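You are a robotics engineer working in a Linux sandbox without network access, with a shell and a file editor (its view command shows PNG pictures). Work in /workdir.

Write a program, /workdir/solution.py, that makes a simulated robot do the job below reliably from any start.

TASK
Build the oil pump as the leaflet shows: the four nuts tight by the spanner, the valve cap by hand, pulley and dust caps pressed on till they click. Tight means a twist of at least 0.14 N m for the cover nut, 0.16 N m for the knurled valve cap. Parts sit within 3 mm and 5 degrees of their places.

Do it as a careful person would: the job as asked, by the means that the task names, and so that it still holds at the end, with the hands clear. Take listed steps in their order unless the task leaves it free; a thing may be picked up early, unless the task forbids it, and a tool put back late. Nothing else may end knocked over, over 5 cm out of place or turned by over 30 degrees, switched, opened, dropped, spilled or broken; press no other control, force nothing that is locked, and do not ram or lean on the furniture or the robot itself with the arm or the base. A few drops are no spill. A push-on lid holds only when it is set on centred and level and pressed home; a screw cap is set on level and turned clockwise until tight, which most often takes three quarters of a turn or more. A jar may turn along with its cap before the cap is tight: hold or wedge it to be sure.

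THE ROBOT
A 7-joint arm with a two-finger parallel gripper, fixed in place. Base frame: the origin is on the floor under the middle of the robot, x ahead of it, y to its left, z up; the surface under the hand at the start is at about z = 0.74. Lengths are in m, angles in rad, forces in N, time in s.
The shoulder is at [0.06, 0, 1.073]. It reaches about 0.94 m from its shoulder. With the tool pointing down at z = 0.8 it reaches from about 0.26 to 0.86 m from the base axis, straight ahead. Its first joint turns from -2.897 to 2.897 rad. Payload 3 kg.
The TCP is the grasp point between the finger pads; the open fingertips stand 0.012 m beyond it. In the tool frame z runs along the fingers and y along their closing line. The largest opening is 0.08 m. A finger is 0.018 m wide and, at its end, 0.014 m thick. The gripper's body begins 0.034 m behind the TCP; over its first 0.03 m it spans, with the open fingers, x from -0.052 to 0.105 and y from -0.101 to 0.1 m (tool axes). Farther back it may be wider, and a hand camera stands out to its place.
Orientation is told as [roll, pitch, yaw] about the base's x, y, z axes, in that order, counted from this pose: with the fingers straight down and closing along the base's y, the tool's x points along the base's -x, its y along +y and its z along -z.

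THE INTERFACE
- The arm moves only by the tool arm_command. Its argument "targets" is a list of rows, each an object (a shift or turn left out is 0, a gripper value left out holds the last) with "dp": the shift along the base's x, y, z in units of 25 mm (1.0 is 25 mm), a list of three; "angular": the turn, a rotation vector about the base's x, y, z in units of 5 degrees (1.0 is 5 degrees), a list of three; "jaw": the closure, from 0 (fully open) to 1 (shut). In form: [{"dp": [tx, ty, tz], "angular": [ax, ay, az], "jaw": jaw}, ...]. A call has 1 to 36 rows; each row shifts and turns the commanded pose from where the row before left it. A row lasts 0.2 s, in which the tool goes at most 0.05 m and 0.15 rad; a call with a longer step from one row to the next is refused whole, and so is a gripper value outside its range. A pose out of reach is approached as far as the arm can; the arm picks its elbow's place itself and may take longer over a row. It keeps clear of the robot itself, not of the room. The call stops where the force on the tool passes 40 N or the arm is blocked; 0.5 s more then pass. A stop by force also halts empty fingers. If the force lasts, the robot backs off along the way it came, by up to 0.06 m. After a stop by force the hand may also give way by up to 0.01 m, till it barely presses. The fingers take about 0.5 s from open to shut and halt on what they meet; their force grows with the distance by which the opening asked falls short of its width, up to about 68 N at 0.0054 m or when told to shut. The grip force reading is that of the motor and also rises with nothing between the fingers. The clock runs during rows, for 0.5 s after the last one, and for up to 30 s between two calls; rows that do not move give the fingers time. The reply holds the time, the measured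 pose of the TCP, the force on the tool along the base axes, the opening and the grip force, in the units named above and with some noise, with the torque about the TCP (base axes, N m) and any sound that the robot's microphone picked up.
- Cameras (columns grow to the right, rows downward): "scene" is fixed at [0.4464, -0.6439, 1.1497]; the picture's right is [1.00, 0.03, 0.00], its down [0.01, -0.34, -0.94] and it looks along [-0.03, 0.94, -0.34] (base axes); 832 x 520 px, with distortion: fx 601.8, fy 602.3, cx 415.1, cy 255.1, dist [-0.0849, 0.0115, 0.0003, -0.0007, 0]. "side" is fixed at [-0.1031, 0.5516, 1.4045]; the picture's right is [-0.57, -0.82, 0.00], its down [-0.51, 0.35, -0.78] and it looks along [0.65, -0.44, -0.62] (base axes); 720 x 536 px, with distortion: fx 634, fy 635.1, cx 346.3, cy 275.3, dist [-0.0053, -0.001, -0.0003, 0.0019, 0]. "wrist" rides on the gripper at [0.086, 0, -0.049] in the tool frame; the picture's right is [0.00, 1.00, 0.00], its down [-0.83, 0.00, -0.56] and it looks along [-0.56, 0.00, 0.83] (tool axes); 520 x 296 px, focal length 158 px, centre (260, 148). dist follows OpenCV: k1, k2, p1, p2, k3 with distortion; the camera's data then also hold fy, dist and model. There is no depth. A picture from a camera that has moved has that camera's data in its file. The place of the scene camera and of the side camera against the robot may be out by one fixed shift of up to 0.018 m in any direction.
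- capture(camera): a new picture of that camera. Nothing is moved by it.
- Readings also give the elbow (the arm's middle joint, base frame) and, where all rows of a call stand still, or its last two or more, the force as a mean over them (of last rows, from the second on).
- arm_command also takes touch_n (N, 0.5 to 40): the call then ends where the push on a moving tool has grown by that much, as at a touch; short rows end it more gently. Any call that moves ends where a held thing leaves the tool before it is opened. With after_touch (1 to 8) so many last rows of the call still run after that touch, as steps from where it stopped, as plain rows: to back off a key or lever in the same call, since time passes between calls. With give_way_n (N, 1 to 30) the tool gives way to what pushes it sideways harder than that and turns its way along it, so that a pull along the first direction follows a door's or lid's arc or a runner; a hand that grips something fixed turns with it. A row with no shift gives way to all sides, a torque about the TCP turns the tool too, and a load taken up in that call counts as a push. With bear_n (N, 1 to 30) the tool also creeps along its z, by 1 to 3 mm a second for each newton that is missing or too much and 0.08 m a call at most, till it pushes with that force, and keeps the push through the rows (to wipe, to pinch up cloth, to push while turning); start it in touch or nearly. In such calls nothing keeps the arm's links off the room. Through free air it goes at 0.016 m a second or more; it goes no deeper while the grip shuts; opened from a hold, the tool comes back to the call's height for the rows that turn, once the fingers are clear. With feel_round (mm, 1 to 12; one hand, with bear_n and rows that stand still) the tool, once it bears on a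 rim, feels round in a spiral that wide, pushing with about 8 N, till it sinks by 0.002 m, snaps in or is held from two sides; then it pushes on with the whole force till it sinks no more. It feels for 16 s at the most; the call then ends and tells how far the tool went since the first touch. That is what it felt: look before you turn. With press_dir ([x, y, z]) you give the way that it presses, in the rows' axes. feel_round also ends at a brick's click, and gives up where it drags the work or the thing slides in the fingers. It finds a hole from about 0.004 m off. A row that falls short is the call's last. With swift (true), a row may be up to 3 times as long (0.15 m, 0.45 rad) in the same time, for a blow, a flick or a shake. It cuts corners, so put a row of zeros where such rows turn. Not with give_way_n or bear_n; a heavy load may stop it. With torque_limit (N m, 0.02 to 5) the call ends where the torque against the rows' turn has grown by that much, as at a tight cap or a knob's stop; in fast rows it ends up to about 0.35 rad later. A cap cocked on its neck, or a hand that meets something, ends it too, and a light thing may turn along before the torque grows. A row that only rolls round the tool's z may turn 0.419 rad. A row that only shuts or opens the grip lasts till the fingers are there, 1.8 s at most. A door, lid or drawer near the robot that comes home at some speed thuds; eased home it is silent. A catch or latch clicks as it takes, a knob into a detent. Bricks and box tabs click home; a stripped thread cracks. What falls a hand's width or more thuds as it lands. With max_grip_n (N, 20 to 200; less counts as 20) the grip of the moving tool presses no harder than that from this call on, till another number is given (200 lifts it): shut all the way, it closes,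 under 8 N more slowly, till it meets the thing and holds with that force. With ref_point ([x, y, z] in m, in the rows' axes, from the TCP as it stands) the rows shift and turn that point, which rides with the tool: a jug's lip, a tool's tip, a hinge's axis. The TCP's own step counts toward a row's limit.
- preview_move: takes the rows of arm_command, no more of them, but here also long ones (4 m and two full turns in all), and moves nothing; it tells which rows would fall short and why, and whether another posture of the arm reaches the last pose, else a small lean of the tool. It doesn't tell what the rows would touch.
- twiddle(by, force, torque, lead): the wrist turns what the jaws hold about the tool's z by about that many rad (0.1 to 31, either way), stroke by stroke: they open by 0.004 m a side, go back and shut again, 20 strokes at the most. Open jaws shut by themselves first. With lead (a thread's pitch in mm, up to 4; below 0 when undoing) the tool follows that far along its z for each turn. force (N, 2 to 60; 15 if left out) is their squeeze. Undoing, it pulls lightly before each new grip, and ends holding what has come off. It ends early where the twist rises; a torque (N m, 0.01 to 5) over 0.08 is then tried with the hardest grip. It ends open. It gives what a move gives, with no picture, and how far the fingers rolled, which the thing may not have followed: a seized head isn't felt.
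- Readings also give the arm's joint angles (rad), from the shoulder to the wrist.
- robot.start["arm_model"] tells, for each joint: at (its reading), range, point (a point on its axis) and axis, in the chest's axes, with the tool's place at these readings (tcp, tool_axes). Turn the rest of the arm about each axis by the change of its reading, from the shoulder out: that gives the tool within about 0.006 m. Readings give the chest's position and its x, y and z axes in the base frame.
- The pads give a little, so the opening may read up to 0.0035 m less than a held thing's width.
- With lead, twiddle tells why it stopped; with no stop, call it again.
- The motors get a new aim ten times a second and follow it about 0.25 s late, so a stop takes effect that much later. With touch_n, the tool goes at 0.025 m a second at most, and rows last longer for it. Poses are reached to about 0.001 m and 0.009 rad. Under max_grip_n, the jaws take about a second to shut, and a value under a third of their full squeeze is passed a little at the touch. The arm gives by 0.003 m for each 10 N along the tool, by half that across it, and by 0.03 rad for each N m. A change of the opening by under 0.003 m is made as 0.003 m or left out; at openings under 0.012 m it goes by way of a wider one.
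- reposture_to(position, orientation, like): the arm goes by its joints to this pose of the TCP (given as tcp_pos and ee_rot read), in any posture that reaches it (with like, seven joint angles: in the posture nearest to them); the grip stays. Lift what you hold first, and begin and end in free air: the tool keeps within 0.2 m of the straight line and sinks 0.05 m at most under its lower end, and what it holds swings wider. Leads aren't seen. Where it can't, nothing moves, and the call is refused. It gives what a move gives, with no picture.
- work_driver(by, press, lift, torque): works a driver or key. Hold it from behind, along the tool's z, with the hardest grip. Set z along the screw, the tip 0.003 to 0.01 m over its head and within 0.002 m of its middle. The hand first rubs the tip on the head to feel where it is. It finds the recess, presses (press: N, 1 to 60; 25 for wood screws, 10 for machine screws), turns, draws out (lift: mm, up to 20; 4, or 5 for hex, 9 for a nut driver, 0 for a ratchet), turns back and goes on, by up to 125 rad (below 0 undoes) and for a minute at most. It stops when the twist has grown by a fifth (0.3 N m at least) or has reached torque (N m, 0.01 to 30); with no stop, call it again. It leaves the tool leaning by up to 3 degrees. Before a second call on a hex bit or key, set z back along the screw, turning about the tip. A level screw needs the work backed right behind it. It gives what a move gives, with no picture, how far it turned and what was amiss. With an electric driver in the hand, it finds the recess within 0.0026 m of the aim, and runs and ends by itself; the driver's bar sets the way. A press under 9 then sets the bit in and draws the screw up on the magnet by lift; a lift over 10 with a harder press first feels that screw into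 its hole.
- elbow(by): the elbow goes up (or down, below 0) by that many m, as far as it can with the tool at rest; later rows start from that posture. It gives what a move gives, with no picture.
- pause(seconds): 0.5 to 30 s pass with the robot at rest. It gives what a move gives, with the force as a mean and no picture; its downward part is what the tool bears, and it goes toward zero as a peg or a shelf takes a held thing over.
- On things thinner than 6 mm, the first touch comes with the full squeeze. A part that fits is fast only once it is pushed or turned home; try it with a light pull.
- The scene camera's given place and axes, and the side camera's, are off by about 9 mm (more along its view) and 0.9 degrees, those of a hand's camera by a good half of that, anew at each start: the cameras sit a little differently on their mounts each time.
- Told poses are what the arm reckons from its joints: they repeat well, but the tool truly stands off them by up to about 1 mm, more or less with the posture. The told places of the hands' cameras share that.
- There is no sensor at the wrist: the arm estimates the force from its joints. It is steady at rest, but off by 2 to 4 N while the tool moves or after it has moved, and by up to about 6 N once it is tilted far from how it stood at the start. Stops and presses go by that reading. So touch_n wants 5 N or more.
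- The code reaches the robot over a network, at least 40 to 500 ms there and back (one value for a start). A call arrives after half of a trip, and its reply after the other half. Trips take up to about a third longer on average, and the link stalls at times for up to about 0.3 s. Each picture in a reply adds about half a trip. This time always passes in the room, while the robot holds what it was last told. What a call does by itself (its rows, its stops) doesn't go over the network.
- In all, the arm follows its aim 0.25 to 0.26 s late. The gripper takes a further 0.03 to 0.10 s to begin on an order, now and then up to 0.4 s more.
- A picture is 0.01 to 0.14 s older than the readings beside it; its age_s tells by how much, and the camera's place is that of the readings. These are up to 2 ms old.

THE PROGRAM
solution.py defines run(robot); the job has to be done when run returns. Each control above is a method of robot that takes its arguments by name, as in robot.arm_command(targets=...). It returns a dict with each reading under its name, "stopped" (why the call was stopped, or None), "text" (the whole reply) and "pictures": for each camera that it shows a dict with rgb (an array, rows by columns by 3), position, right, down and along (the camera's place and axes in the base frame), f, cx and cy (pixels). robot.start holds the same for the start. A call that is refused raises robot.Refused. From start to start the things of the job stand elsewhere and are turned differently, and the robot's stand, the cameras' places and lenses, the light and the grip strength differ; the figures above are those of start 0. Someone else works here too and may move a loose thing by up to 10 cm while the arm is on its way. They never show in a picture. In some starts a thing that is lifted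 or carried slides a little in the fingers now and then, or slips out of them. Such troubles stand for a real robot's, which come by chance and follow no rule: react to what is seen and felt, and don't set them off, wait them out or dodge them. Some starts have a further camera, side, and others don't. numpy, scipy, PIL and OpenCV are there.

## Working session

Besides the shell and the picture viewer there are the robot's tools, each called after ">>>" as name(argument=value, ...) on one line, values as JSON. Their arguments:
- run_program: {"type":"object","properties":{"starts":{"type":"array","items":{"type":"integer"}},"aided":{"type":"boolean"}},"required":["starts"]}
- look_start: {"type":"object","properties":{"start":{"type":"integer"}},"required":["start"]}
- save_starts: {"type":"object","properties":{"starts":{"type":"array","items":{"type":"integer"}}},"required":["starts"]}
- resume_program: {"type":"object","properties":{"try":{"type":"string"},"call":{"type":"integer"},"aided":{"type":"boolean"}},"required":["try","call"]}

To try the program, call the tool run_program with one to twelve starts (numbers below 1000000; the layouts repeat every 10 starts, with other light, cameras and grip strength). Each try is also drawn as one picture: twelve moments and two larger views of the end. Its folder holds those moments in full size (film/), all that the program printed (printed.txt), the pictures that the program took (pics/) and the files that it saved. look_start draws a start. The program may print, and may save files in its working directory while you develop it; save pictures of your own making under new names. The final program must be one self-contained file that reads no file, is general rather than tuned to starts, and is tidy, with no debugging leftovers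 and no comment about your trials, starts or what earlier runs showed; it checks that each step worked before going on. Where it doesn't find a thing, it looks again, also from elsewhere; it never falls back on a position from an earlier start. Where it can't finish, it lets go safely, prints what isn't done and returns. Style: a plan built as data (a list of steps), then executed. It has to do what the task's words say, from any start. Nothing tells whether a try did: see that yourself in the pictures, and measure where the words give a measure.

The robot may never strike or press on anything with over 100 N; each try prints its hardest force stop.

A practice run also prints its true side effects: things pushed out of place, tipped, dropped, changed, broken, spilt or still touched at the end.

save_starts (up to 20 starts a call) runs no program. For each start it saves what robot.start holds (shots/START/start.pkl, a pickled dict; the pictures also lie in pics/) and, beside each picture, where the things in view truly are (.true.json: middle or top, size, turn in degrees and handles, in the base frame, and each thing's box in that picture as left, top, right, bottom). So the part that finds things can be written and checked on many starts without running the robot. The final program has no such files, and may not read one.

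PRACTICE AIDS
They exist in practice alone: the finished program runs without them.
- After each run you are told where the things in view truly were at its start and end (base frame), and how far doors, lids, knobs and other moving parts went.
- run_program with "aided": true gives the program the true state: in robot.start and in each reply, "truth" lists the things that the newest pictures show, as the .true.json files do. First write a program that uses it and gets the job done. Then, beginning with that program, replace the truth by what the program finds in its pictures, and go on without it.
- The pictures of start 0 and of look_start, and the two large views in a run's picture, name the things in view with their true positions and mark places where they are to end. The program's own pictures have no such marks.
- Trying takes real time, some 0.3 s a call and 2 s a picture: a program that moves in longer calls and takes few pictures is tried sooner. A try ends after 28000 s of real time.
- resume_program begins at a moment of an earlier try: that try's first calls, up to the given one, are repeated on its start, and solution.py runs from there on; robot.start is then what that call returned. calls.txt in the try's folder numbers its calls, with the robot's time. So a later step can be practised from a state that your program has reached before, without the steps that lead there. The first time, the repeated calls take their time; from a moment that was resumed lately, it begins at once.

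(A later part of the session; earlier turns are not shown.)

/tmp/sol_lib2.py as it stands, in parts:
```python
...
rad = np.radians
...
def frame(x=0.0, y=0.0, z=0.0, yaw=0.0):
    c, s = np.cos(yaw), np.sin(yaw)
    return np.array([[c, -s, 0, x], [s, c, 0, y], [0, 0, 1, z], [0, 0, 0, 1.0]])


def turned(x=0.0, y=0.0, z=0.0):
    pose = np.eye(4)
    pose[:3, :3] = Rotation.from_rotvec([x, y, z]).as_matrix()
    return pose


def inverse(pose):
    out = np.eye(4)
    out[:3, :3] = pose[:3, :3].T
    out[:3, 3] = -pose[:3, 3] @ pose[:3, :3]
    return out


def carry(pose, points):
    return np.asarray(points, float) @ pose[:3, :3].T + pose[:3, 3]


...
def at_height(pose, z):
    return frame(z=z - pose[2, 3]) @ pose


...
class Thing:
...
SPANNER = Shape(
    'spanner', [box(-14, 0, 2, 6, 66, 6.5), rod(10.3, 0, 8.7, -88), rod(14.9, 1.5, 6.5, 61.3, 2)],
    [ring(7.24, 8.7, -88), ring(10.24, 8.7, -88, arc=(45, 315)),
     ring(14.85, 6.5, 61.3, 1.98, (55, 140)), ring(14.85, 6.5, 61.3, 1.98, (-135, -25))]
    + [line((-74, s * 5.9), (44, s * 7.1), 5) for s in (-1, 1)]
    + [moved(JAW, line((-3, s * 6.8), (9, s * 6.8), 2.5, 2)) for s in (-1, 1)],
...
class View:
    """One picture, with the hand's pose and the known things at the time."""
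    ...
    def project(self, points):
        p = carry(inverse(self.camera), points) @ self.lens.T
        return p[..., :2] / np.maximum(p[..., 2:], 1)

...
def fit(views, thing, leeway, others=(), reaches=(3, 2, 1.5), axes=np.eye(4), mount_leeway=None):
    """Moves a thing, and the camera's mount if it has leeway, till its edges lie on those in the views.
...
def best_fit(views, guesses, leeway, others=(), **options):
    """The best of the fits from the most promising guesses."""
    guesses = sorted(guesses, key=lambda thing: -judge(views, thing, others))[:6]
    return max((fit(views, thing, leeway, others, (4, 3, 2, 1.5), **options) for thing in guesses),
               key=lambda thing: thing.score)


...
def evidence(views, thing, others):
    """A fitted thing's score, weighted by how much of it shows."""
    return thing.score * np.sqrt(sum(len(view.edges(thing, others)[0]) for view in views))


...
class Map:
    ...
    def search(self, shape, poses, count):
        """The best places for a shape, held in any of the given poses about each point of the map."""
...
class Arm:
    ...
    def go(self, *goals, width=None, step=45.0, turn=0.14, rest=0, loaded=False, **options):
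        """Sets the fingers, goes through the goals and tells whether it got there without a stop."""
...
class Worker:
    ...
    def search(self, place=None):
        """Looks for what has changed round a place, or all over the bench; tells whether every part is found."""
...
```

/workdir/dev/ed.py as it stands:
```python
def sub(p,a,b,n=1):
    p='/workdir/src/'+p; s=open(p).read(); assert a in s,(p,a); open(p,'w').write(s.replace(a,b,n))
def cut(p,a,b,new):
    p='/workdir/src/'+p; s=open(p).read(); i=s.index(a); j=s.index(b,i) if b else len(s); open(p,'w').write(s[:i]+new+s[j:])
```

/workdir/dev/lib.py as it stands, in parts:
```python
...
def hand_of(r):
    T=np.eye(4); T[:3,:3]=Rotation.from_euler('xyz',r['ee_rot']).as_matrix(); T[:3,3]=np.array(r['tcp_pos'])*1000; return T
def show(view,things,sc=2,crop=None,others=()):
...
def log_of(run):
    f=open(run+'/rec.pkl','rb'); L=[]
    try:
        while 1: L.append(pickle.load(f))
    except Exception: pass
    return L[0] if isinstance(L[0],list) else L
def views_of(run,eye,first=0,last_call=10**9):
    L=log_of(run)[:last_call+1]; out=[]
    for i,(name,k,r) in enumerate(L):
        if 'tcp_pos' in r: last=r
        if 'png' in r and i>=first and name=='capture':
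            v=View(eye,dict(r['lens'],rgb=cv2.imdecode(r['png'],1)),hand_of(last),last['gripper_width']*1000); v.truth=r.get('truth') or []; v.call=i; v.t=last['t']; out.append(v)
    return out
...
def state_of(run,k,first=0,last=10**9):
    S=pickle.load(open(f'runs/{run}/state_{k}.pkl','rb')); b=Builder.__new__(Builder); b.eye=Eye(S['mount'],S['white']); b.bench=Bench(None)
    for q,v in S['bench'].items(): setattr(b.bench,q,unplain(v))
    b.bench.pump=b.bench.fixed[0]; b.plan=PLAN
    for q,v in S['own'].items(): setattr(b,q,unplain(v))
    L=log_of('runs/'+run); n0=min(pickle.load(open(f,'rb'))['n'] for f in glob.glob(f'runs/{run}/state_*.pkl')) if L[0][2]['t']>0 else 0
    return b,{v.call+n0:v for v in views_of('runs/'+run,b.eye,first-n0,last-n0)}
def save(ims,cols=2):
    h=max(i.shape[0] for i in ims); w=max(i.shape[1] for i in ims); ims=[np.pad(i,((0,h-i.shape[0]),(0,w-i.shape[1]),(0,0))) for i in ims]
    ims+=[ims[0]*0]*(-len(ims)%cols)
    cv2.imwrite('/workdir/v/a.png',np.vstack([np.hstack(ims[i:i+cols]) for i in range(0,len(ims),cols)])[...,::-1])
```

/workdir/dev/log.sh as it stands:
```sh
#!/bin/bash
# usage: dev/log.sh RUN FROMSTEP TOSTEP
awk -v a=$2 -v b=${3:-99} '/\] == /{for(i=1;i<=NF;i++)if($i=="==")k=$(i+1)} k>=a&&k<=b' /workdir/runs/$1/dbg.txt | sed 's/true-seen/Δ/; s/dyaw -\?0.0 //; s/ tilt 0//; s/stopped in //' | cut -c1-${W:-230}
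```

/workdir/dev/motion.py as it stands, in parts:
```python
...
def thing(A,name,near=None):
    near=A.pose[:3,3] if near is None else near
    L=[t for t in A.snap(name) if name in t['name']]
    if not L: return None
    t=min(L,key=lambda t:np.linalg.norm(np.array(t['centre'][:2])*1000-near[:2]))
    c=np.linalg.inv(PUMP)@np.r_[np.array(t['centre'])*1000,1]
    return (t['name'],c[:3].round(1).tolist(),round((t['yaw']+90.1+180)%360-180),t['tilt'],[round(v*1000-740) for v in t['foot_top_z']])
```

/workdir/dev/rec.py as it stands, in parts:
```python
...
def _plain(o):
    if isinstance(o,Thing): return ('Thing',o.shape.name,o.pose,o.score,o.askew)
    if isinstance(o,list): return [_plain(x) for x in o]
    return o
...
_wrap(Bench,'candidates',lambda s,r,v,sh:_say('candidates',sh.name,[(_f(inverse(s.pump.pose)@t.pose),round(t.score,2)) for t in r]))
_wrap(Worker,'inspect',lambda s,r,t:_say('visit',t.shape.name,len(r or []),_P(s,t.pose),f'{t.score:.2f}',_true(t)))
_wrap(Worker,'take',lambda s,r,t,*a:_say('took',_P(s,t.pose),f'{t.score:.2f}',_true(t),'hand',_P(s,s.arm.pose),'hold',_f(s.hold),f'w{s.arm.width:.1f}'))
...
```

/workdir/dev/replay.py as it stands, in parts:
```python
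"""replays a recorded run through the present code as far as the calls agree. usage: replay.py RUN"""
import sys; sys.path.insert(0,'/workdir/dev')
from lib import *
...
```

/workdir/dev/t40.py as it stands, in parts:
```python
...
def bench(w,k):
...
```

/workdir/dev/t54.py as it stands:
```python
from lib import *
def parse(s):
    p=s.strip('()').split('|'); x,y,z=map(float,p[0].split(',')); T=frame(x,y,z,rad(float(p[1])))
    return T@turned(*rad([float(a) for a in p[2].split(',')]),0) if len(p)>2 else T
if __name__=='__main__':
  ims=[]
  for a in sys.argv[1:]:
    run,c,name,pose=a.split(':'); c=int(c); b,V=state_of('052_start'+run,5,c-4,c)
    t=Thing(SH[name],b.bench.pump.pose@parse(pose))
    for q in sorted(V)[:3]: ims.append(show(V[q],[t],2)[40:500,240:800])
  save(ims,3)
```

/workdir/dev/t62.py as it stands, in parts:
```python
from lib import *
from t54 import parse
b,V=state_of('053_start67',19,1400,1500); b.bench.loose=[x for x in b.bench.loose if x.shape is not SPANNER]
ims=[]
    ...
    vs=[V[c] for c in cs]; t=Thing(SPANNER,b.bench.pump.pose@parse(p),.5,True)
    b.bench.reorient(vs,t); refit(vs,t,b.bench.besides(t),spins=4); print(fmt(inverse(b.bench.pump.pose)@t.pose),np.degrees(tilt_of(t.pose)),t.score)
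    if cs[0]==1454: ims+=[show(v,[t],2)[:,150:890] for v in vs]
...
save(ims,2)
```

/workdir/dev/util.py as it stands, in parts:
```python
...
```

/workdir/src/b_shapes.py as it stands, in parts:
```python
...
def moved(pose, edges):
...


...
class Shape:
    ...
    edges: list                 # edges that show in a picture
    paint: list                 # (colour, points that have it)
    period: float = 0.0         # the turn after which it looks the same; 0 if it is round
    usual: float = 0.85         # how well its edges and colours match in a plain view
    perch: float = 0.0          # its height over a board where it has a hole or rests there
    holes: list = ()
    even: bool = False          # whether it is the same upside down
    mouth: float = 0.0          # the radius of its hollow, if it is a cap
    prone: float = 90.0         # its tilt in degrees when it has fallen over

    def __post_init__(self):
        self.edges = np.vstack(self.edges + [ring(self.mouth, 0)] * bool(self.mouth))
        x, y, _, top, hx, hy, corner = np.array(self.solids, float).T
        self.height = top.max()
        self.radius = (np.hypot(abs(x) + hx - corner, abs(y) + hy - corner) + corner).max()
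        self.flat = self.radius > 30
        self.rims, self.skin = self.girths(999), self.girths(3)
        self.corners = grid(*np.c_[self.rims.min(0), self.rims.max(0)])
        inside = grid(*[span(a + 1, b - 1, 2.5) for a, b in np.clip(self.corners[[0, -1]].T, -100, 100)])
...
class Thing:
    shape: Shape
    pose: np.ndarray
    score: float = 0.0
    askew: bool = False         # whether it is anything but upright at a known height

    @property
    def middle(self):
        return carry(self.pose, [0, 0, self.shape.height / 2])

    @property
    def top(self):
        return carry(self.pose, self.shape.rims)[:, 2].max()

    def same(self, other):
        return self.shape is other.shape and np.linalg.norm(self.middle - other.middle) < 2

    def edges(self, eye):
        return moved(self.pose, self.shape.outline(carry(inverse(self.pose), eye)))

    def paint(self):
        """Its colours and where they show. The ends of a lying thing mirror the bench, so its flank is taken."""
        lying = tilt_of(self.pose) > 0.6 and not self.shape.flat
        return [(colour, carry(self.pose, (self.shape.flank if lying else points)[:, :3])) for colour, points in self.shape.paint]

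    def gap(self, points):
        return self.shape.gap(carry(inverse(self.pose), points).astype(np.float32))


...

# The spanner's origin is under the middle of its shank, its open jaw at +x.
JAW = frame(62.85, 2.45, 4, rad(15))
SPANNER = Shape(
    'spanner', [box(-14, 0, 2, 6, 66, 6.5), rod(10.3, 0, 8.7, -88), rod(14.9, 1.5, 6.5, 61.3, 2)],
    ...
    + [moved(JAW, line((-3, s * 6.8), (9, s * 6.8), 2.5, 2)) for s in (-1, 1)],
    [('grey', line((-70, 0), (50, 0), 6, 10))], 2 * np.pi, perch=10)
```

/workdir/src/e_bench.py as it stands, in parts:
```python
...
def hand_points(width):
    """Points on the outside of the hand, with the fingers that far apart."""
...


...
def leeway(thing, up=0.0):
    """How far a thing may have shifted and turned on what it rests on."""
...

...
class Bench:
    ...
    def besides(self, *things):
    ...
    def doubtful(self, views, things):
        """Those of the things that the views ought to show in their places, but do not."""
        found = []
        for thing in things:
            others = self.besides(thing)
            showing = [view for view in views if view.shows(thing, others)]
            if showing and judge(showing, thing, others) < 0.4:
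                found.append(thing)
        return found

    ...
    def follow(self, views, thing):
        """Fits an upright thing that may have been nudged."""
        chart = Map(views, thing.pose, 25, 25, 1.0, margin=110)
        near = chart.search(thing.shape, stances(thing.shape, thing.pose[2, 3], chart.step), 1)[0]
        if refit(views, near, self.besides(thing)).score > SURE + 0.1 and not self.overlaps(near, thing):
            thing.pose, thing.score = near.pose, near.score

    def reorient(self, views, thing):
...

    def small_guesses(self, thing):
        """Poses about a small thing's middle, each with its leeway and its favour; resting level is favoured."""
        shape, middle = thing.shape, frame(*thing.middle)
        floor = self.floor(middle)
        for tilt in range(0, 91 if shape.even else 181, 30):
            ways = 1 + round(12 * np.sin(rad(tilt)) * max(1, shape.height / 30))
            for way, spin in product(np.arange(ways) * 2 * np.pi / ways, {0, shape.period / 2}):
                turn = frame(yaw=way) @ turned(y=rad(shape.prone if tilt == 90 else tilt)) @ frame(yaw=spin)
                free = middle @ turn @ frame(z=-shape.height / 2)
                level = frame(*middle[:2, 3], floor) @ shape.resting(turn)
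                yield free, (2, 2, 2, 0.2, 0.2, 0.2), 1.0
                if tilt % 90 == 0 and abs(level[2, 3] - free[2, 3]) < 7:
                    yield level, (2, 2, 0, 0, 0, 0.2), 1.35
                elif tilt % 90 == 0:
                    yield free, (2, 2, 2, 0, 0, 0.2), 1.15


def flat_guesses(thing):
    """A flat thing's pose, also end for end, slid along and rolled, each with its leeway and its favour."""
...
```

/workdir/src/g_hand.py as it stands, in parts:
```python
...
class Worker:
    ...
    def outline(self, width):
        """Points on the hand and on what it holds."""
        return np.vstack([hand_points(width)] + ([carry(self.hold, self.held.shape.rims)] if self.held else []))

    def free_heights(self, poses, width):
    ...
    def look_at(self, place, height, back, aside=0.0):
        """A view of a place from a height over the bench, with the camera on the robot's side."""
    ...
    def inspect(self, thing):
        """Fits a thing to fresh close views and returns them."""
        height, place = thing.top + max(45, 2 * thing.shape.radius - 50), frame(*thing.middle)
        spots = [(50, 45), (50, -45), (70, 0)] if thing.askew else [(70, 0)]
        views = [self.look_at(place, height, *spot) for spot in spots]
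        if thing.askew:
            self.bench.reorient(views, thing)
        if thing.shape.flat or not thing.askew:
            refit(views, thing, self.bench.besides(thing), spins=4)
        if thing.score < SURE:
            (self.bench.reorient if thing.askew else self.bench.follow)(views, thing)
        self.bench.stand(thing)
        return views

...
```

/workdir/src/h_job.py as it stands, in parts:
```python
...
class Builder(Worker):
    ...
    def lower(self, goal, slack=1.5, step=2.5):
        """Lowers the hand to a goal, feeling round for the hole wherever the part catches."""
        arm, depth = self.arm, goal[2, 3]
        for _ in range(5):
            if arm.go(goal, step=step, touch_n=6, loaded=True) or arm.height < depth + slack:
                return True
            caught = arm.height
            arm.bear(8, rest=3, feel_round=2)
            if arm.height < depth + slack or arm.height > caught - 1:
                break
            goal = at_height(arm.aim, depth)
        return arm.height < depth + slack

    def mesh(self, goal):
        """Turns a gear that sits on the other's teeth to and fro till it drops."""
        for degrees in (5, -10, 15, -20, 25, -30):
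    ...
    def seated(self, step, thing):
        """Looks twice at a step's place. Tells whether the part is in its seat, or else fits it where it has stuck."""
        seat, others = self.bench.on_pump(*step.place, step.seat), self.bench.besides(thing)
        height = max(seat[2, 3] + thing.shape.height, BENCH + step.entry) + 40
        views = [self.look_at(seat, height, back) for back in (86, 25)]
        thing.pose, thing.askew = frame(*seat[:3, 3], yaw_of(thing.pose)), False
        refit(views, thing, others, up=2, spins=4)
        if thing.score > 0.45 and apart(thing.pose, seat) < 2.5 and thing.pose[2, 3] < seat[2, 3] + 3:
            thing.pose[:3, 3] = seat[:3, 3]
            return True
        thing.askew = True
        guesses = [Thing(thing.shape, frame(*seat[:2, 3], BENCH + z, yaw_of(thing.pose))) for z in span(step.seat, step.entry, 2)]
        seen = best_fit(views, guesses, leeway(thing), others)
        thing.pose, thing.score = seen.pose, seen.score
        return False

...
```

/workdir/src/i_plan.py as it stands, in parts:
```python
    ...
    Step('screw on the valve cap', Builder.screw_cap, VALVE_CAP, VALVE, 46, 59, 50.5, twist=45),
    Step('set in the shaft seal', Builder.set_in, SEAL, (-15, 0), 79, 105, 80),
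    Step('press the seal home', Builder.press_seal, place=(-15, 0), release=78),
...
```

View /workdir/v/a.png

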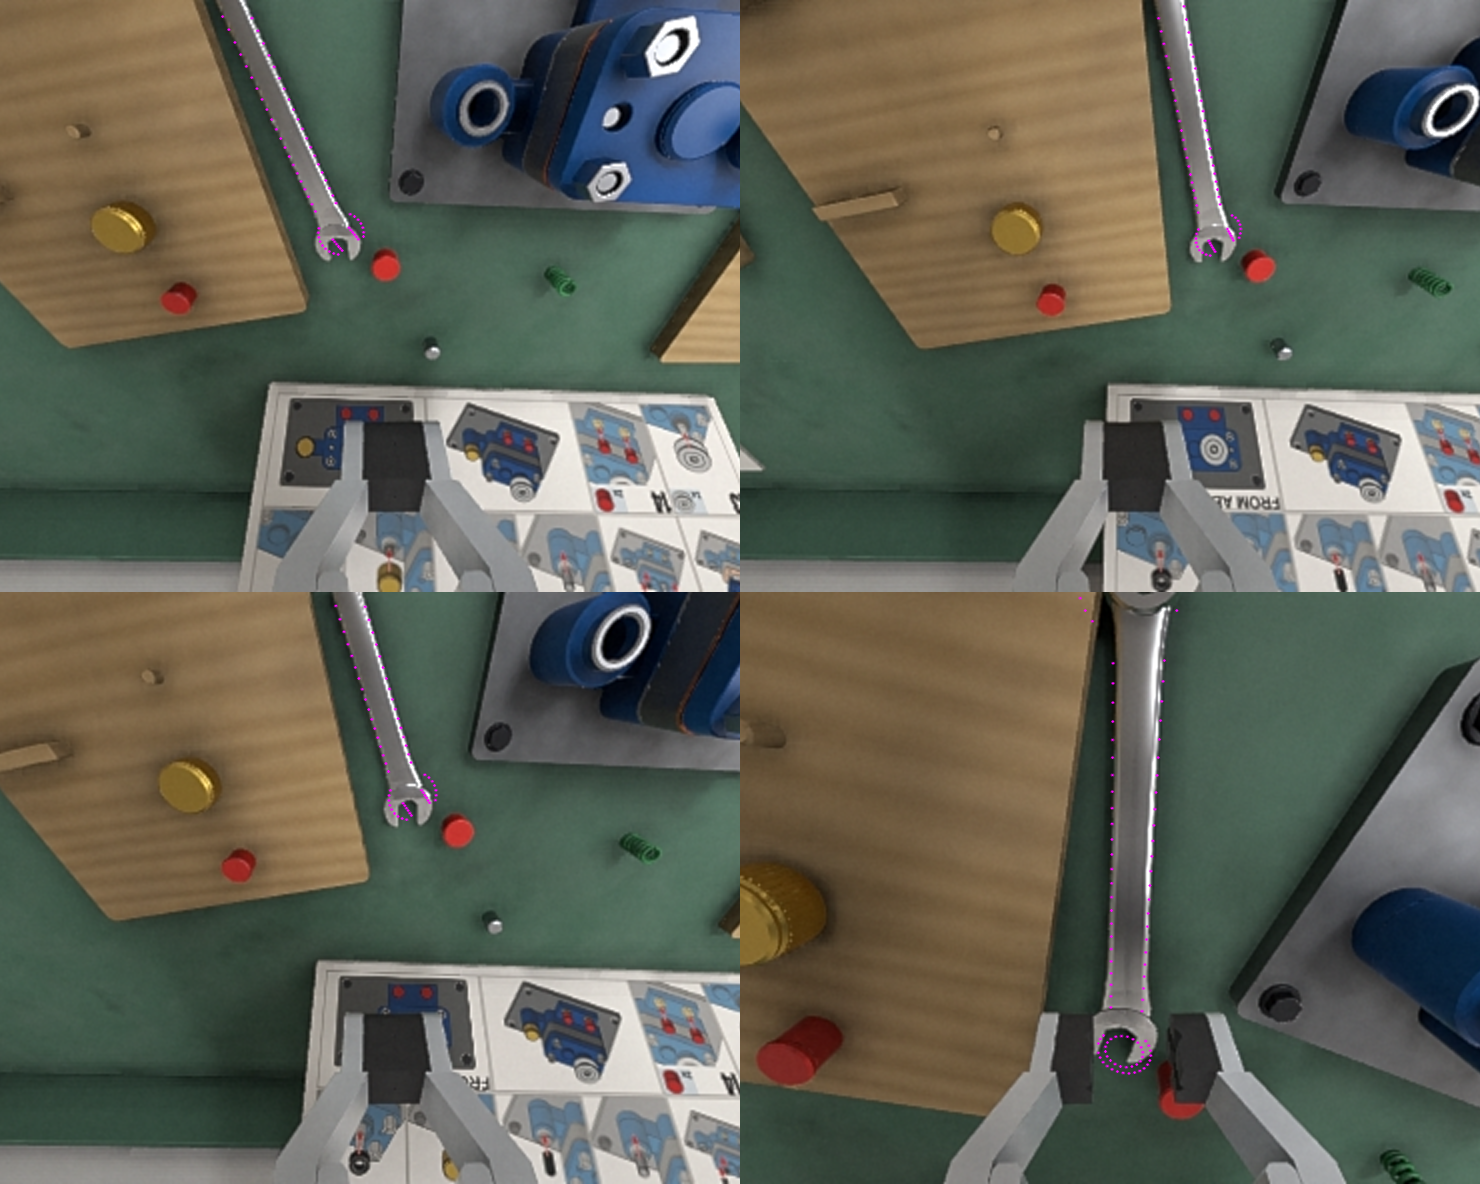

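```bash
cd /workdir && W=150 dev/log.sh 053_start67 20 20; grep -n "visit spanner" runs/053_start67/dbg.txt | sed 's/.*\[\([0-9]*\) t[0-9]*\]/\1/' | tr '\n' ';'; cat > dev/t63.py <<'EOF'
from lib import *
from t54 import parse
import re
b,_=state_of('053_start67',19,0,0); ims=[]; L=log_of('runs/053_start67')
for l in open('runs/053_start67/dbg.txt'):
    m=re.search(r'\[(\d+) t\d+\] visit spanner 1 (\S+)',l)
    if m and int(m[1])>700:
        c=int(m[1]); r=L[c][2]; v=View(b.eye,dict(r['lens'],rgb=cv2.imdecode(r['png'],1)),hand_of(L[c-1][2]),L[c-1][2]['gripper_width']*1000)
        t=Thing(SPANNER,b.bench.pump.pose@parse(m[2])); im=show(v,[t],4); q=(v.project(carry(t.pose,[55,0,4]))*4).astype(int)
        im=cv2.getRectSubPix(im,(300,300),(float(q[0]),float(q[1]))); cv2.putText(im,str(c),(5,20),0,.7,(255,255,0),2); ims.append(im)
save(ims,4)
EOF
python3 dev/t63.py; ls runs/053_start67 | head -20
```

```text
0.04 0.57 0.81 0.97 [2696 t3919] == 20 put the spanner back (0, 0) cpu 490 real 4178
[2698 t3923] hold seen [-0.0, 0.0, -0.0] [0.0, 0.0, 0.0] 1.08  w13.0 (-0.4,0.3,-12.9|0.6|0.5,0.3)
[2703 t3930] visit spanner 1 (365.2,26.1,24.0|102.1) 0.99 
901 visit spanner 1 (365.1,26.2,24.0|102.3) 0.97 ;911 visit spanner 1 (365.1,26.4,24.0|102.2) 0.98 ;1444 visit spanner 3 (165.5,29.8,-1.9|112.6|-0.9,1.7) 0.79 ;1458 visit spanner 3 (167.6,24.7,-0.2|112.8|-4.2,0.9) 0.79 ;1476 visit spanner 3 (176.5,1.5,-0.2|-67.4|-8.2,2.7) 0.74 ;1494 visit spanner 3 (167.2,26.6,-0.1|112.8|-7.2,1.2) 0.87 ;1508 visit spanner 1 (161.0,-125.3,0.0|66.9) 0.55 ;2077 visit spanner 3 (16.2,79.5,37.1|100.1|-1.3,34.6) 0.87 ;2091 visit spanner 3 (15.5,80.2,37.3|96.8|7.3,33.9) 0.89 ;2106 visit spanner 1 (-3.7,-153.3,0.0|120.4) 0.78 ;2601 visit spanner 3 (65.0,-119.0,3.0|34.4|22.7,-0.0) 1.01 ;2615 visit spanner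 3 (65.2,-118.9,3.5|34.4|22.3,-0.2) 1.04 ;2630 visit spanner 1 (-6.7,-151.3,0.0|48.9) 1.05 ;2703 visit spanner 1 (365.2,26.1,24.0|102.1) 0.99 ;calls.txt
dbg.txt
film
film.png
pics
printed.txt
rec.pkl
solution.py
state_1.pkl
state_10.pkl
state_11.pkl
state_12.pkl
state_13.pkl
state_14.pkl
state_15.pkl
state_16.pkl
state_17.pkl
state_18.pkl
state_19.pkl
state_2.pkl
```

View /workdir/v/a.png

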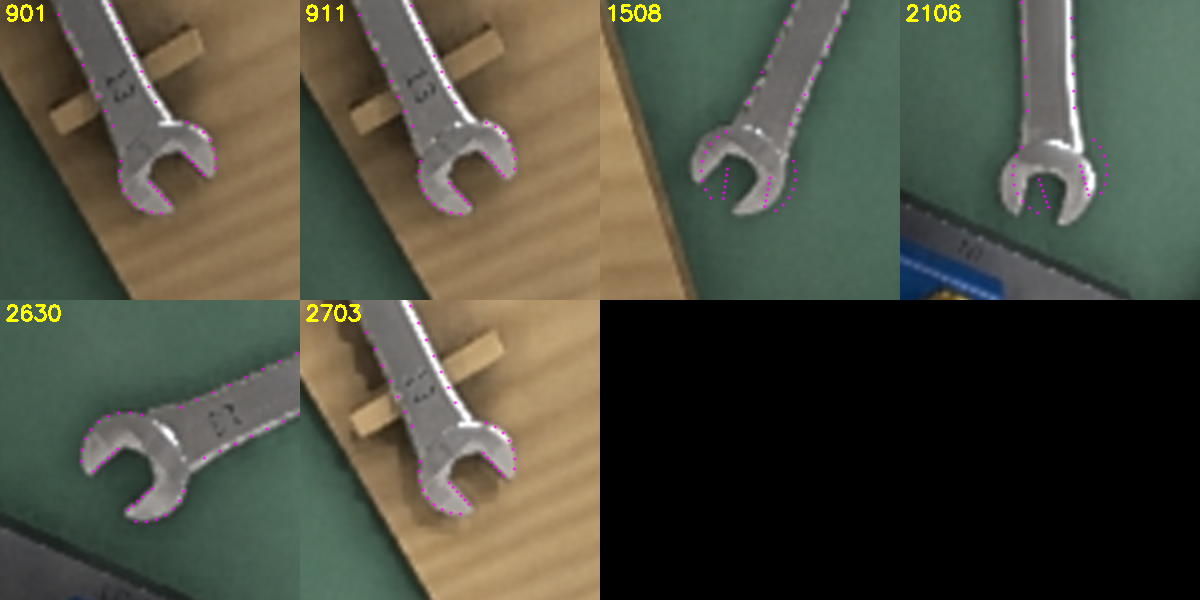

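```bash
cd /workdir; grep -rl "side effect" runs/*/*.txt 2>/dev/null | head -3; head -c 600 runs/053_start67/calls.txt; for r in runs/051_* runs/053_* runs/047_*; do echo -n "$(basename $r):$(grep -c 'slipped out' $r/dbg.txt)/$(grep -c 'tighten a nut: the part has slipped' $r/dbg.txt) "; done
```

```text
1 4.0 s arm_command
2 4.1 s capture
3 6.5 s arm_command
4 6.6 s capture
5 10.4 s arm_command
6 10.5 s capture
7 12.1 s arm_command
8 12.1 s capture
9 13.8 s arm_command
10 13.9 s capture
11 16.1 s arm_command
12 16.2 s capture
13 19.7 s arm_command
14 19.7 s capture
15 22.2 s arm_command
16 22.3 s capture
17 24.6 s arm_command
18 24.7 s capture
19 27.0 s arm_command
20 27.1 s capture
21 33.2 s arm_command
22 33.3 s capture
23 34.7 s arm_command
24 34.8 s capture
25 36.4 s arm_command
26 36.4 s capture
27 38.2 s arm_command
28 38.3 s capture
29 39.9 s arm_command
30 40.0 s capture
31 41.7 s arm051_start50:0/0 051_start51:1/0 051_start52:0/0 051_start53:1/0 051_start54:3/2 051_start55:0/0 051_start56:1/1 051_start57:0/0 051_start58:1/0 051_start59:0/0 053_start60:0/0 053_start61:0/0 053_start62:0/0 053_start63:0/0 053_start64:0/0 053_start65:0/0 053_start66:0/0 053_start67:8/3 053_start68:2/0 053_start69:0/0 047_start43:0/0 047_start44:1/0 047_start45:1/0 047_start47:0/0 047_start48:0/0 047_start49:0/0 047_start500:17/0 047_start502:18/0 
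```

```bash
cd /workdir && grep -n "JAW\b\|Thing(" src/*.py | cut -c1-190
```

```text
src/b_shapes.py:232:JAW = frame(62.85, 2.45, 4, rad(15))
src/b_shapes.py:238:    + [moved(JAW, line((-3, s * 6.8), (9, s * 6.8), 2.5, 2)) for s in (-1, 1)],
src/c_eye.py:299:            edges, paint = from_above(Thing(shape, pose))
src/c_eye.py:311:            found.append(Thing(shape, self.corner @ frame(j * self.step, i * self.step) @ poses[choice[i, j]], score))
src/e_bench.py:34:    guesses = [Thing(thing.shape, thing.pose @ frame(yaw=k * thing.shape.period / spins))
src/e_bench.py:55:        return [Thing(thing.shape, thing.pose.copy()) for thing in self.loose + self.built]
src/e_bench.py:198:            guess = fit(views, Thing(thing.shape, pose), spread, others, (5, 4, 3, 2, 1.5))
src/g_hand.py:77:                    pump = Thing(PUMP, frame(*seen.pose[:2, 3], BENCH, yaw_of(seen.pose)))
src/g_hand.py:316:        guesses = [Thing(shape, view.hand @ frame(x, 0, z) @ turned(y=pitch) @ self.hold)
src/g_hand.py:319:        slide = np.linalg.norm(seen.middle - Thing(shape, view.hand @ self.hold).middle)
src/h_job.py:44:                later.built.append(Thing(step.shape, later.on_pump(*step.place, step.seat)))
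src/h_job.py:111:        guesses = [Thing(thing.shape, frame(*seat[:2, 3], BENCH + z, yaw_of(thing.pose))) for z in span(step.seat, step.entry, 2)]
src/h_job.py:248:        return jaw @ inverse(JAW) @ inverse(self.hold)
src/h_job.py:253:        guesses = [Thing(NUT, nut.pose @ frame(yaw=rad(degrees))) for degrees in range(0, 60, 10)]
src/h_job.py:262:        x, y, _ = carry(inverse(self.hold @ JAW), points).T
```

```bash
cd /workdir && cat > /tmp/e6.py <<'EOF'
import sys; sys.path.insert(0,'/workdir/dev')
from ed import *
sub('b_shapes.py','''    prone: float = 90.0         # its tilt in degrees when it has fallen over
''','''    prone: float = 90.0         # its tilt in degrees when it has fallen over
    faces: tuple = (1,)         # also -1 if, face down, it is its own mirror image
''')
sub('b_shapes.py','''    askew: bool = False         # whether it is anything but upright at a known height
''','''    askew: bool = False         # whether it is anything but upright at a known height
    face: int = 1
''')
sub('b_shapes.py','''    def edges(self, eye):
        return moved(self.pose, self.shape.outline(carry(inverse(self.pose), eye)))
''','''    def match(self, seen):
        self.pose, self.score, self.face = seen.pose, seen.score, seen.face

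    def edges(self, eye):
        return moved(self.pose * [1, self.face, 1, 1], self.shape.outline(carry(inverse(self.pose), eye)))
''')
sub('b_shapes.py','''# The spanner's origin is under the middle of its shank, its open jaw at +x.
JAW = frame(62.85, 2.45, 4, rad(15))
''','''# The spanner's origin is under the middle of its shank, its open jaw at +x.
JAWS = {face: frame(62.85, 2.45 * face, 4, rad(15) * face) for face in (1, -1)}
''')
sub('b_shapes.py','moved(JAW, line','moved(JAWS[1], line')
sub('b_shapes.py','2 * np.pi, perch=10)','2 * np.pi, perch=10, faces=(1, -1))')
sub('e_bench.py','''    guesses = [Thing(thing.shape, thing.pose @ frame(yaw=k * thing.shape.period / spins))
               for k in range(spins if 0 < thing.shape.period < 2 else 1)]
    seen = best_fit(views, guesses, leeway(thing, up), others)
    thing.pose, thing.score = seen.pose, seen.score
''','''    guesses = [replace(thing, pose=thing.pose @ frame(yaw=k * thing.shape.period / spins), face=face)
               for k in range(spins if 0 < thing.shape.period < 2 else 1) for face in thing.shape.faces]
    thing.match(best_fit(views, guesses, leeway(thing, up), others))
''')
sub('e_bench.py','''            thing.pose, thing.score = near.pose, near.score
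''','''            thing.match(near)
''')
cut('e_bench.py','''        others = self.besides(thing)
        ranks = {}''','    def small_guesses','''        others, ranks = self.besides(thing), {}
        guesses = flat_guesses(thing) if thing.shape.flat else self.small_guesses(thing)
        for (pose, spread, favour), face in product(guesses, thing.shape.faces):
            guess = fit(views, replace(thing, pose=pose, face=face), spread, others, (5, 4, 3, 2, 1.5))
            ranks[guess] = favour * evidence(views, guess, others)
        thing.match(max(ranks, key=ranks.get))

''')
sub('g_hand.py','guesses = [Thing(shape, view.hand @ frame(x, 0, z) @ turned(y=pitch) @ self.hold)','guesses = [replace(self.held, pose=view.hand @ frame(x, 0, z) @ turned(y=pitch) @ self.hold)')
sub('g_hand.py','''        return np.vstack([hand_points(width)] + ([carry(self.hold, self.held.shape.rims)] if self.held else []))
''','''        load = [carry(self.hold, self.held.shape.rims * [1, self.held.face, 1])] if self.held else []
        return np.vstack([hand_points(width)] + load)
''')
sub('g_hand.py','''        views = [self.look_at(place, height, *spot) for spot in spots]
''','''        views = [self.look_at(place, height, back - 1.5 * max(thing.shape.radius - 60, 0), aside) for back, aside in spots]
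''')
sub('h_job.py','''        seen = best_fit(views, guesses, leeway(thing), others)
        thing.pose, thing.score = seen.pose, seen.score
''','''        thing.match(best_fit(views, guesses, leeway(thing), others))
''')
sub('h_job.py','return jaw @ inverse(JAW) @ inverse(self.hold)','return jaw @ inverse(self.hold @ JAWS[self.held.face])')
sub('h_job.py','inverse(self.hold @ JAW), points','inverse(self.hold @ JAWS[self.held.face]), points')
sub('i_plan.py','SEAL, (-15, 0), 79, 105, 80)','SEAL, (-15, 0), 80, 105, 80)')
sub('h_job.py','''            goal = at_height(arm.aim, depth)
        return arm.height < depth + slack
''','''            goal = at_height(arm.aim, depth)
        if arm.height < depth - 1.5:
            arm.go(at_height(arm.aim, depth), step=2.5, loaded=True)
        return arm.height < depth + slack
''')
EOF
python3 /tmp/e6.py; sed -i 's/refit(vs,t,b.bench.besides(t),spins=4); print(/refit(vs,t,b.bench.besides(t),spins=4); print(t.face,/' dev/t62.py; python3 dev/t62.py
sed -i "s/'Thing',o.shape.name,o.pose,o.score,o.askew)/'Thing',o.shape.name,o.pose,o.score,o.askew,o.face)/; s/_say('visit',t.shape.name,len(r or \[\])/_say('visit',t.shape.name+' FLIPPED'*(t.face<0),len(r or [])/" dev/rec.py; grep -c FLIPPED dev/rec.py
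```

```text
-1 (167.2,25.8,-1.0,112.4) 0.0 1.0395912419027555
-1 (167.0,25.7,-0.2,112.4) 0.77278169922966 1.072842522281941
-1 (167.3,25.5,0.1,112.4) 1.0818817180901306 1.062872596072874
1
```

```bash
cd /workdir && wc -l src/*.py && cat dev/build.sh && diff -r src dev/old/src_053 | head -300
```

```text
    72 src/a_geometry.py
   246 src/b_shapes.py
   340 src/c_eye.py
   156 src/d_arm.py
   222 src/e_bench.py
   164 src/f_grips.py
   338 src/g_hand.py
   371 src/h_job.py
    50 src/i_plan.py
  1959 total
#!/bin/bash
cd /workdir; if [ "$1" = final ]; then cat src/*.py > solution.py; else cat src/*.py dev/rec.py $@ > solution.py; fi; python3 -m py_compile solution.py && wc -l solution.py; rm -rf __pycache__
diff -r src/b_shapes.py dev/old/src_053/b_shapes.py
74d73
<     faces: tuple = (1,)         # also -1 if, face down, it is its own mirror image
121d119
<     face: int = 1
134,136d131
<     def match(self, seen):
<         self.pose, self.score, self.face = seen.pose, seen.score, seen.face
< 
138c133
<         return moved(self.pose * [1, self.face, 1, 1], self.shape.outline(carry(inverse(self.pose), eye)))
---
>         return moved(self.pose, self.shape.outline(carry(inverse(self.pose), eye)))
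237c232
< JAWS = {face: frame(62.85, 2.45 * face, 4, rad(15) * face) for face in (1, -1)}
---
> JAW = frame(62.85, 2.45, 4, rad(15))
243,244c238,239
<     + [moved(JAWS[1], line((-3, s * 6.8), (9, s * 6.8), 2.5, 2)) for s in (-1, 1)],
<     [('grey', line((-70, 0), (50, 0), 6, 10))], 2 * np.pi, perch=10, faces=(1, -1))
---
>     + [moved(JAW, line((-3, s * 6.8), (9, s * 6.8), 2.5, 2)) for s in (-1, 1)],
>     [('grey', line((-70, 0), (50, 0), 6, 10))], 2 * np.pi, perch=10)
diff -r src/c_eye.py dev/old/src_053/c_eye.py
90,93c90,92
<     def nearness(self, points, thing):
<         """How much weight each point of a thing has in this view. The spanner's far end counts as much as its near one."""
<         spots = np.broadcast_to(thing.middle, points.shape) if thing.shape is SPANNER else points
<         return (100 / np.linalg.norm(spots - self.camera[:3, 3], axis=1)) ** 3
---
>     def nearness(self, points):
>         """How much weight each point has in this view."""
>         return (100 / np.linalg.norm(points - self.camera[:3, 3], axis=1)) ** 3
206c205
<         weight = view.nearness(points, thing)
---
>         weight = view.nearness(points)
212,213c211
<             weight = view.nearness(points, thing)
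<             tally += weight @ likeness(colour, view.rgb[v, u]), weight.sum()
---
>             tally += view.nearness(points) @ likeness(colour, view.rgb[v, u]), view.nearness(points).sum()
diff -r src/e_bench.py dev/old/src_053/e_bench.py
34,36c34,37
<     guesses = [replace(thing, pose=thing.pose @ frame(yaw=k * thing.shape.period / spins), face=face)
<                for k in range(spins if 0 < thing.shape.period < 2 else 1) for face in thing.shape.faces]
<     thing.match(best_fit(views, guesses, leeway(thing, up), others))
---
>     guesses = [Thing(thing.shape, thing.pose @ frame(yaw=k * thing.shape.period / spins))
>                for k in range(spins if 0 < thing.shape.period < 2 else 1)]
>     seen = best_fit(views, guesses, leeway(thing, up), others)
>     thing.pose, thing.score = seen.pose, seen.score
190c191
<             thing.match(near)
---
>             thing.pose, thing.score = near.pose, near.score
194,197c195,198
<         others, ranks = self.besides(thing), {}
<         guesses = flat_guesses(thing) if thing.shape.flat else self.small_guesses(thing)
<         for (pose, spread, favour), face in product(guesses, thing.shape.faces):
<             guess = fit(views, replace(thing, pose=pose, face=face), spread, others, (5, 4, 3, 2, 1.5))
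---
>         others = self.besides(thing)
>         ranks = {}
>         for pose, spread, favour in flat_guesses(thing) if thing.shape.flat else self.small_guesses(thing):
>             guess = fit(views, Thing(thing.shape, pose), spread, others, (5, 4, 3, 2, 1.5))
199c200,201
<         thing.match(max(ranks, key=ranks.get))
---
>         best = max(ranks, key=ranks.get)
>         thing.pose, thing.score = best.pose, best.score
diff -r src/g_hand.py dev/old/src_053/g_hand.py
21,22c21
<         load = [carry(self.hold, self.held.shape.rims * [1, self.held.face, 1])] if self.held else []
<         return np.vstack([hand_points(width)] + load)
---
>         return np.vstack([hand_points(width)] + ([carry(self.hold, self.held.shape.rims)] if self.held else []))
62,67c61,63
<     @staticmethod
<     def spot_pump(view, centre, half, step):
<         """The pump as it seems to stand in a view; the camera may be well off its told place."""
<         chart = Map([view], centre, half, half, step)
<         guesses = [chart.search(PUMP, stances(PUMP, BENCH + z, step), 1)[0] for z in span(-20, 20, 4 * step)]
<         return best_fit([view], guesses, (10, 10, 10, 0.015, 0.015, 0.1))
---
>     def spot_pump(self, view, centre, half, step):
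>         pump = Map([view], centre, half, half, step).search(PUMP, stances(PUMP, BENCH, step), 1)[0]
>         return fit([view], pump, (10, 10, 10, 0, 0, 0.1))
71,80c67,75
<         for radius, degrees in product((390, 520), (20, 55, -15, 90, -50, -85)):
<             view = self.look_from(frame(*SHOULDER[:2], BENCH + 320, rad(degrees)) @ frame(radius))
<             seen = self.spot_pump(view, view.hand @ frame(70), 300, 3.0)
<             if seen.score > 0.3:
<                 view = self.look_from(frame(*seen.pose[:2, 3], BENCH + 135, yaw_of(seen.pose)) @ frame(0, 20, 0, np.pi / 2))
<                 seen = self.spot_pump(view, seen.pose, 50, 1.5)
<                 if seen.score > 0.47:
<                     pump = Thing(PUMP, frame(*seen.pose[:2, 3], BENCH, yaw_of(seen.pose)))
<                     self.eye.mount = inverse(view.hand) @ pump.pose @ inverse(seen.pose) @ view.camera
<                     return pump, view
---
>         for radius in (390, 520):
>             for degrees in (20, 55, -15, 90, -50, -85):
>                 view = self.look_from(frame(*SHOULDER[:2], BENCH + 320, rad(degrees)) @ frame(radius))
>                 pump = self.spot_pump(view, view.hand @ frame(70), 300, 3.0)
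>                 if pump.score > 0.4:
>                     view = self.look_from(at_height(pump.pose, BENCH + 135) @ frame(0, 20, 0, np.pi / 2))
>                     pump = self.spot_pump(view, pump.pose, 40, 1.5)
>                     if pump.score > 0.47:
>                         return Thing(PUMP, at_height(pump.pose, BENCH))
83,86c78,81
<     def calibrate(self, pump, view):
<         """Finds where the camera sits on the hand, by looking at the pump from several more sides."""
<         views = [view]
<         for degrees in (75, 55, 20, 120, 170, 220, 265):
---
>     def calibrate(self, pump):
>         """Finds where the camera sits on the hand, by looking at the pump from several sides."""
>         views = []
>         for degrees in (90, 65, 20, 115, 170, 220, 265):
90c85,86
<                 fit(views, pump, (5, 5, 0, 0, 0, 0.05), reaches=(6, 4, 3, 2), mount_leeway=(6, 6, 6, 0.01, 0.01, 0.01))
---
>                 fit(views, pump, (5, 5, 0, 0, 0, 0.05), reaches=(8, 6, 4, 3, 2) if len(views) == 1 else (4, 3, 2),
>                     mount_leeway=(6, 6, 6, 0.01, 0.01, 0.01))
109,111c105,107
<         self.bench, self.eye = None, Eye()
<         pump, view = self.find_pump()
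<         close = self.calibrate(pump, view)
---
>         self.bench = None
>         pump = self.find_pump()
>         close = self.calibrate(pump)
165c161
<         views = [self.look_at(place, height, back - 1.5 * max(thing.shape.radius - 60, 0), aside) for back, aside in spots]
---
>         views = [self.look_at(place, height, *spot) for spot in spots]
317c313
<         guesses = [replace(self.held, pose=view.hand @ frame(x, 0, z) @ turned(y=pitch) @ self.hold)
---
>         guesses = [Thing(shape, view.hand @ frame(x, 0, z) @ turned(y=pitch) @ self.hold)
diff -r src/h_job.py dev/old/src_053/h_job.py
88,89d87
<         if arm.height < depth - 1.5:
<             arm.go(at_height(arm.aim, depth), step=2.5, loaded=True)
114c112,113
<         thing.match(best_fit(views, guesses, leeway(thing), others))
---
>         seen = best_fit(views, guesses, leeway(thing), others)
>         thing.pose, thing.score = seen.pose, seen.score
249c248
<         return jaw @ inverse(self.hold @ JAWS[self.held.face])
---
>         return jaw @ inverse(JAW) @ inverse(self.hold)
263c262
<         x, y, _ = carry(inverse(self.hold @ JAWS[self.held.face]), points).T
---
>         x, y, _ = carry(inverse(self.hold @ JAW), points).T
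diff -r src/i_plan.py dev/old/src_053/i_plan.py
20c20
<     Step('set in the shaft seal', Builder.set_in, SEAL, (-15, 0), 80, 105, 80),
---
>     Step('set in the shaft seal', Builder.set_in, SEAL, (-15, 0), 79, 105, 80),
```

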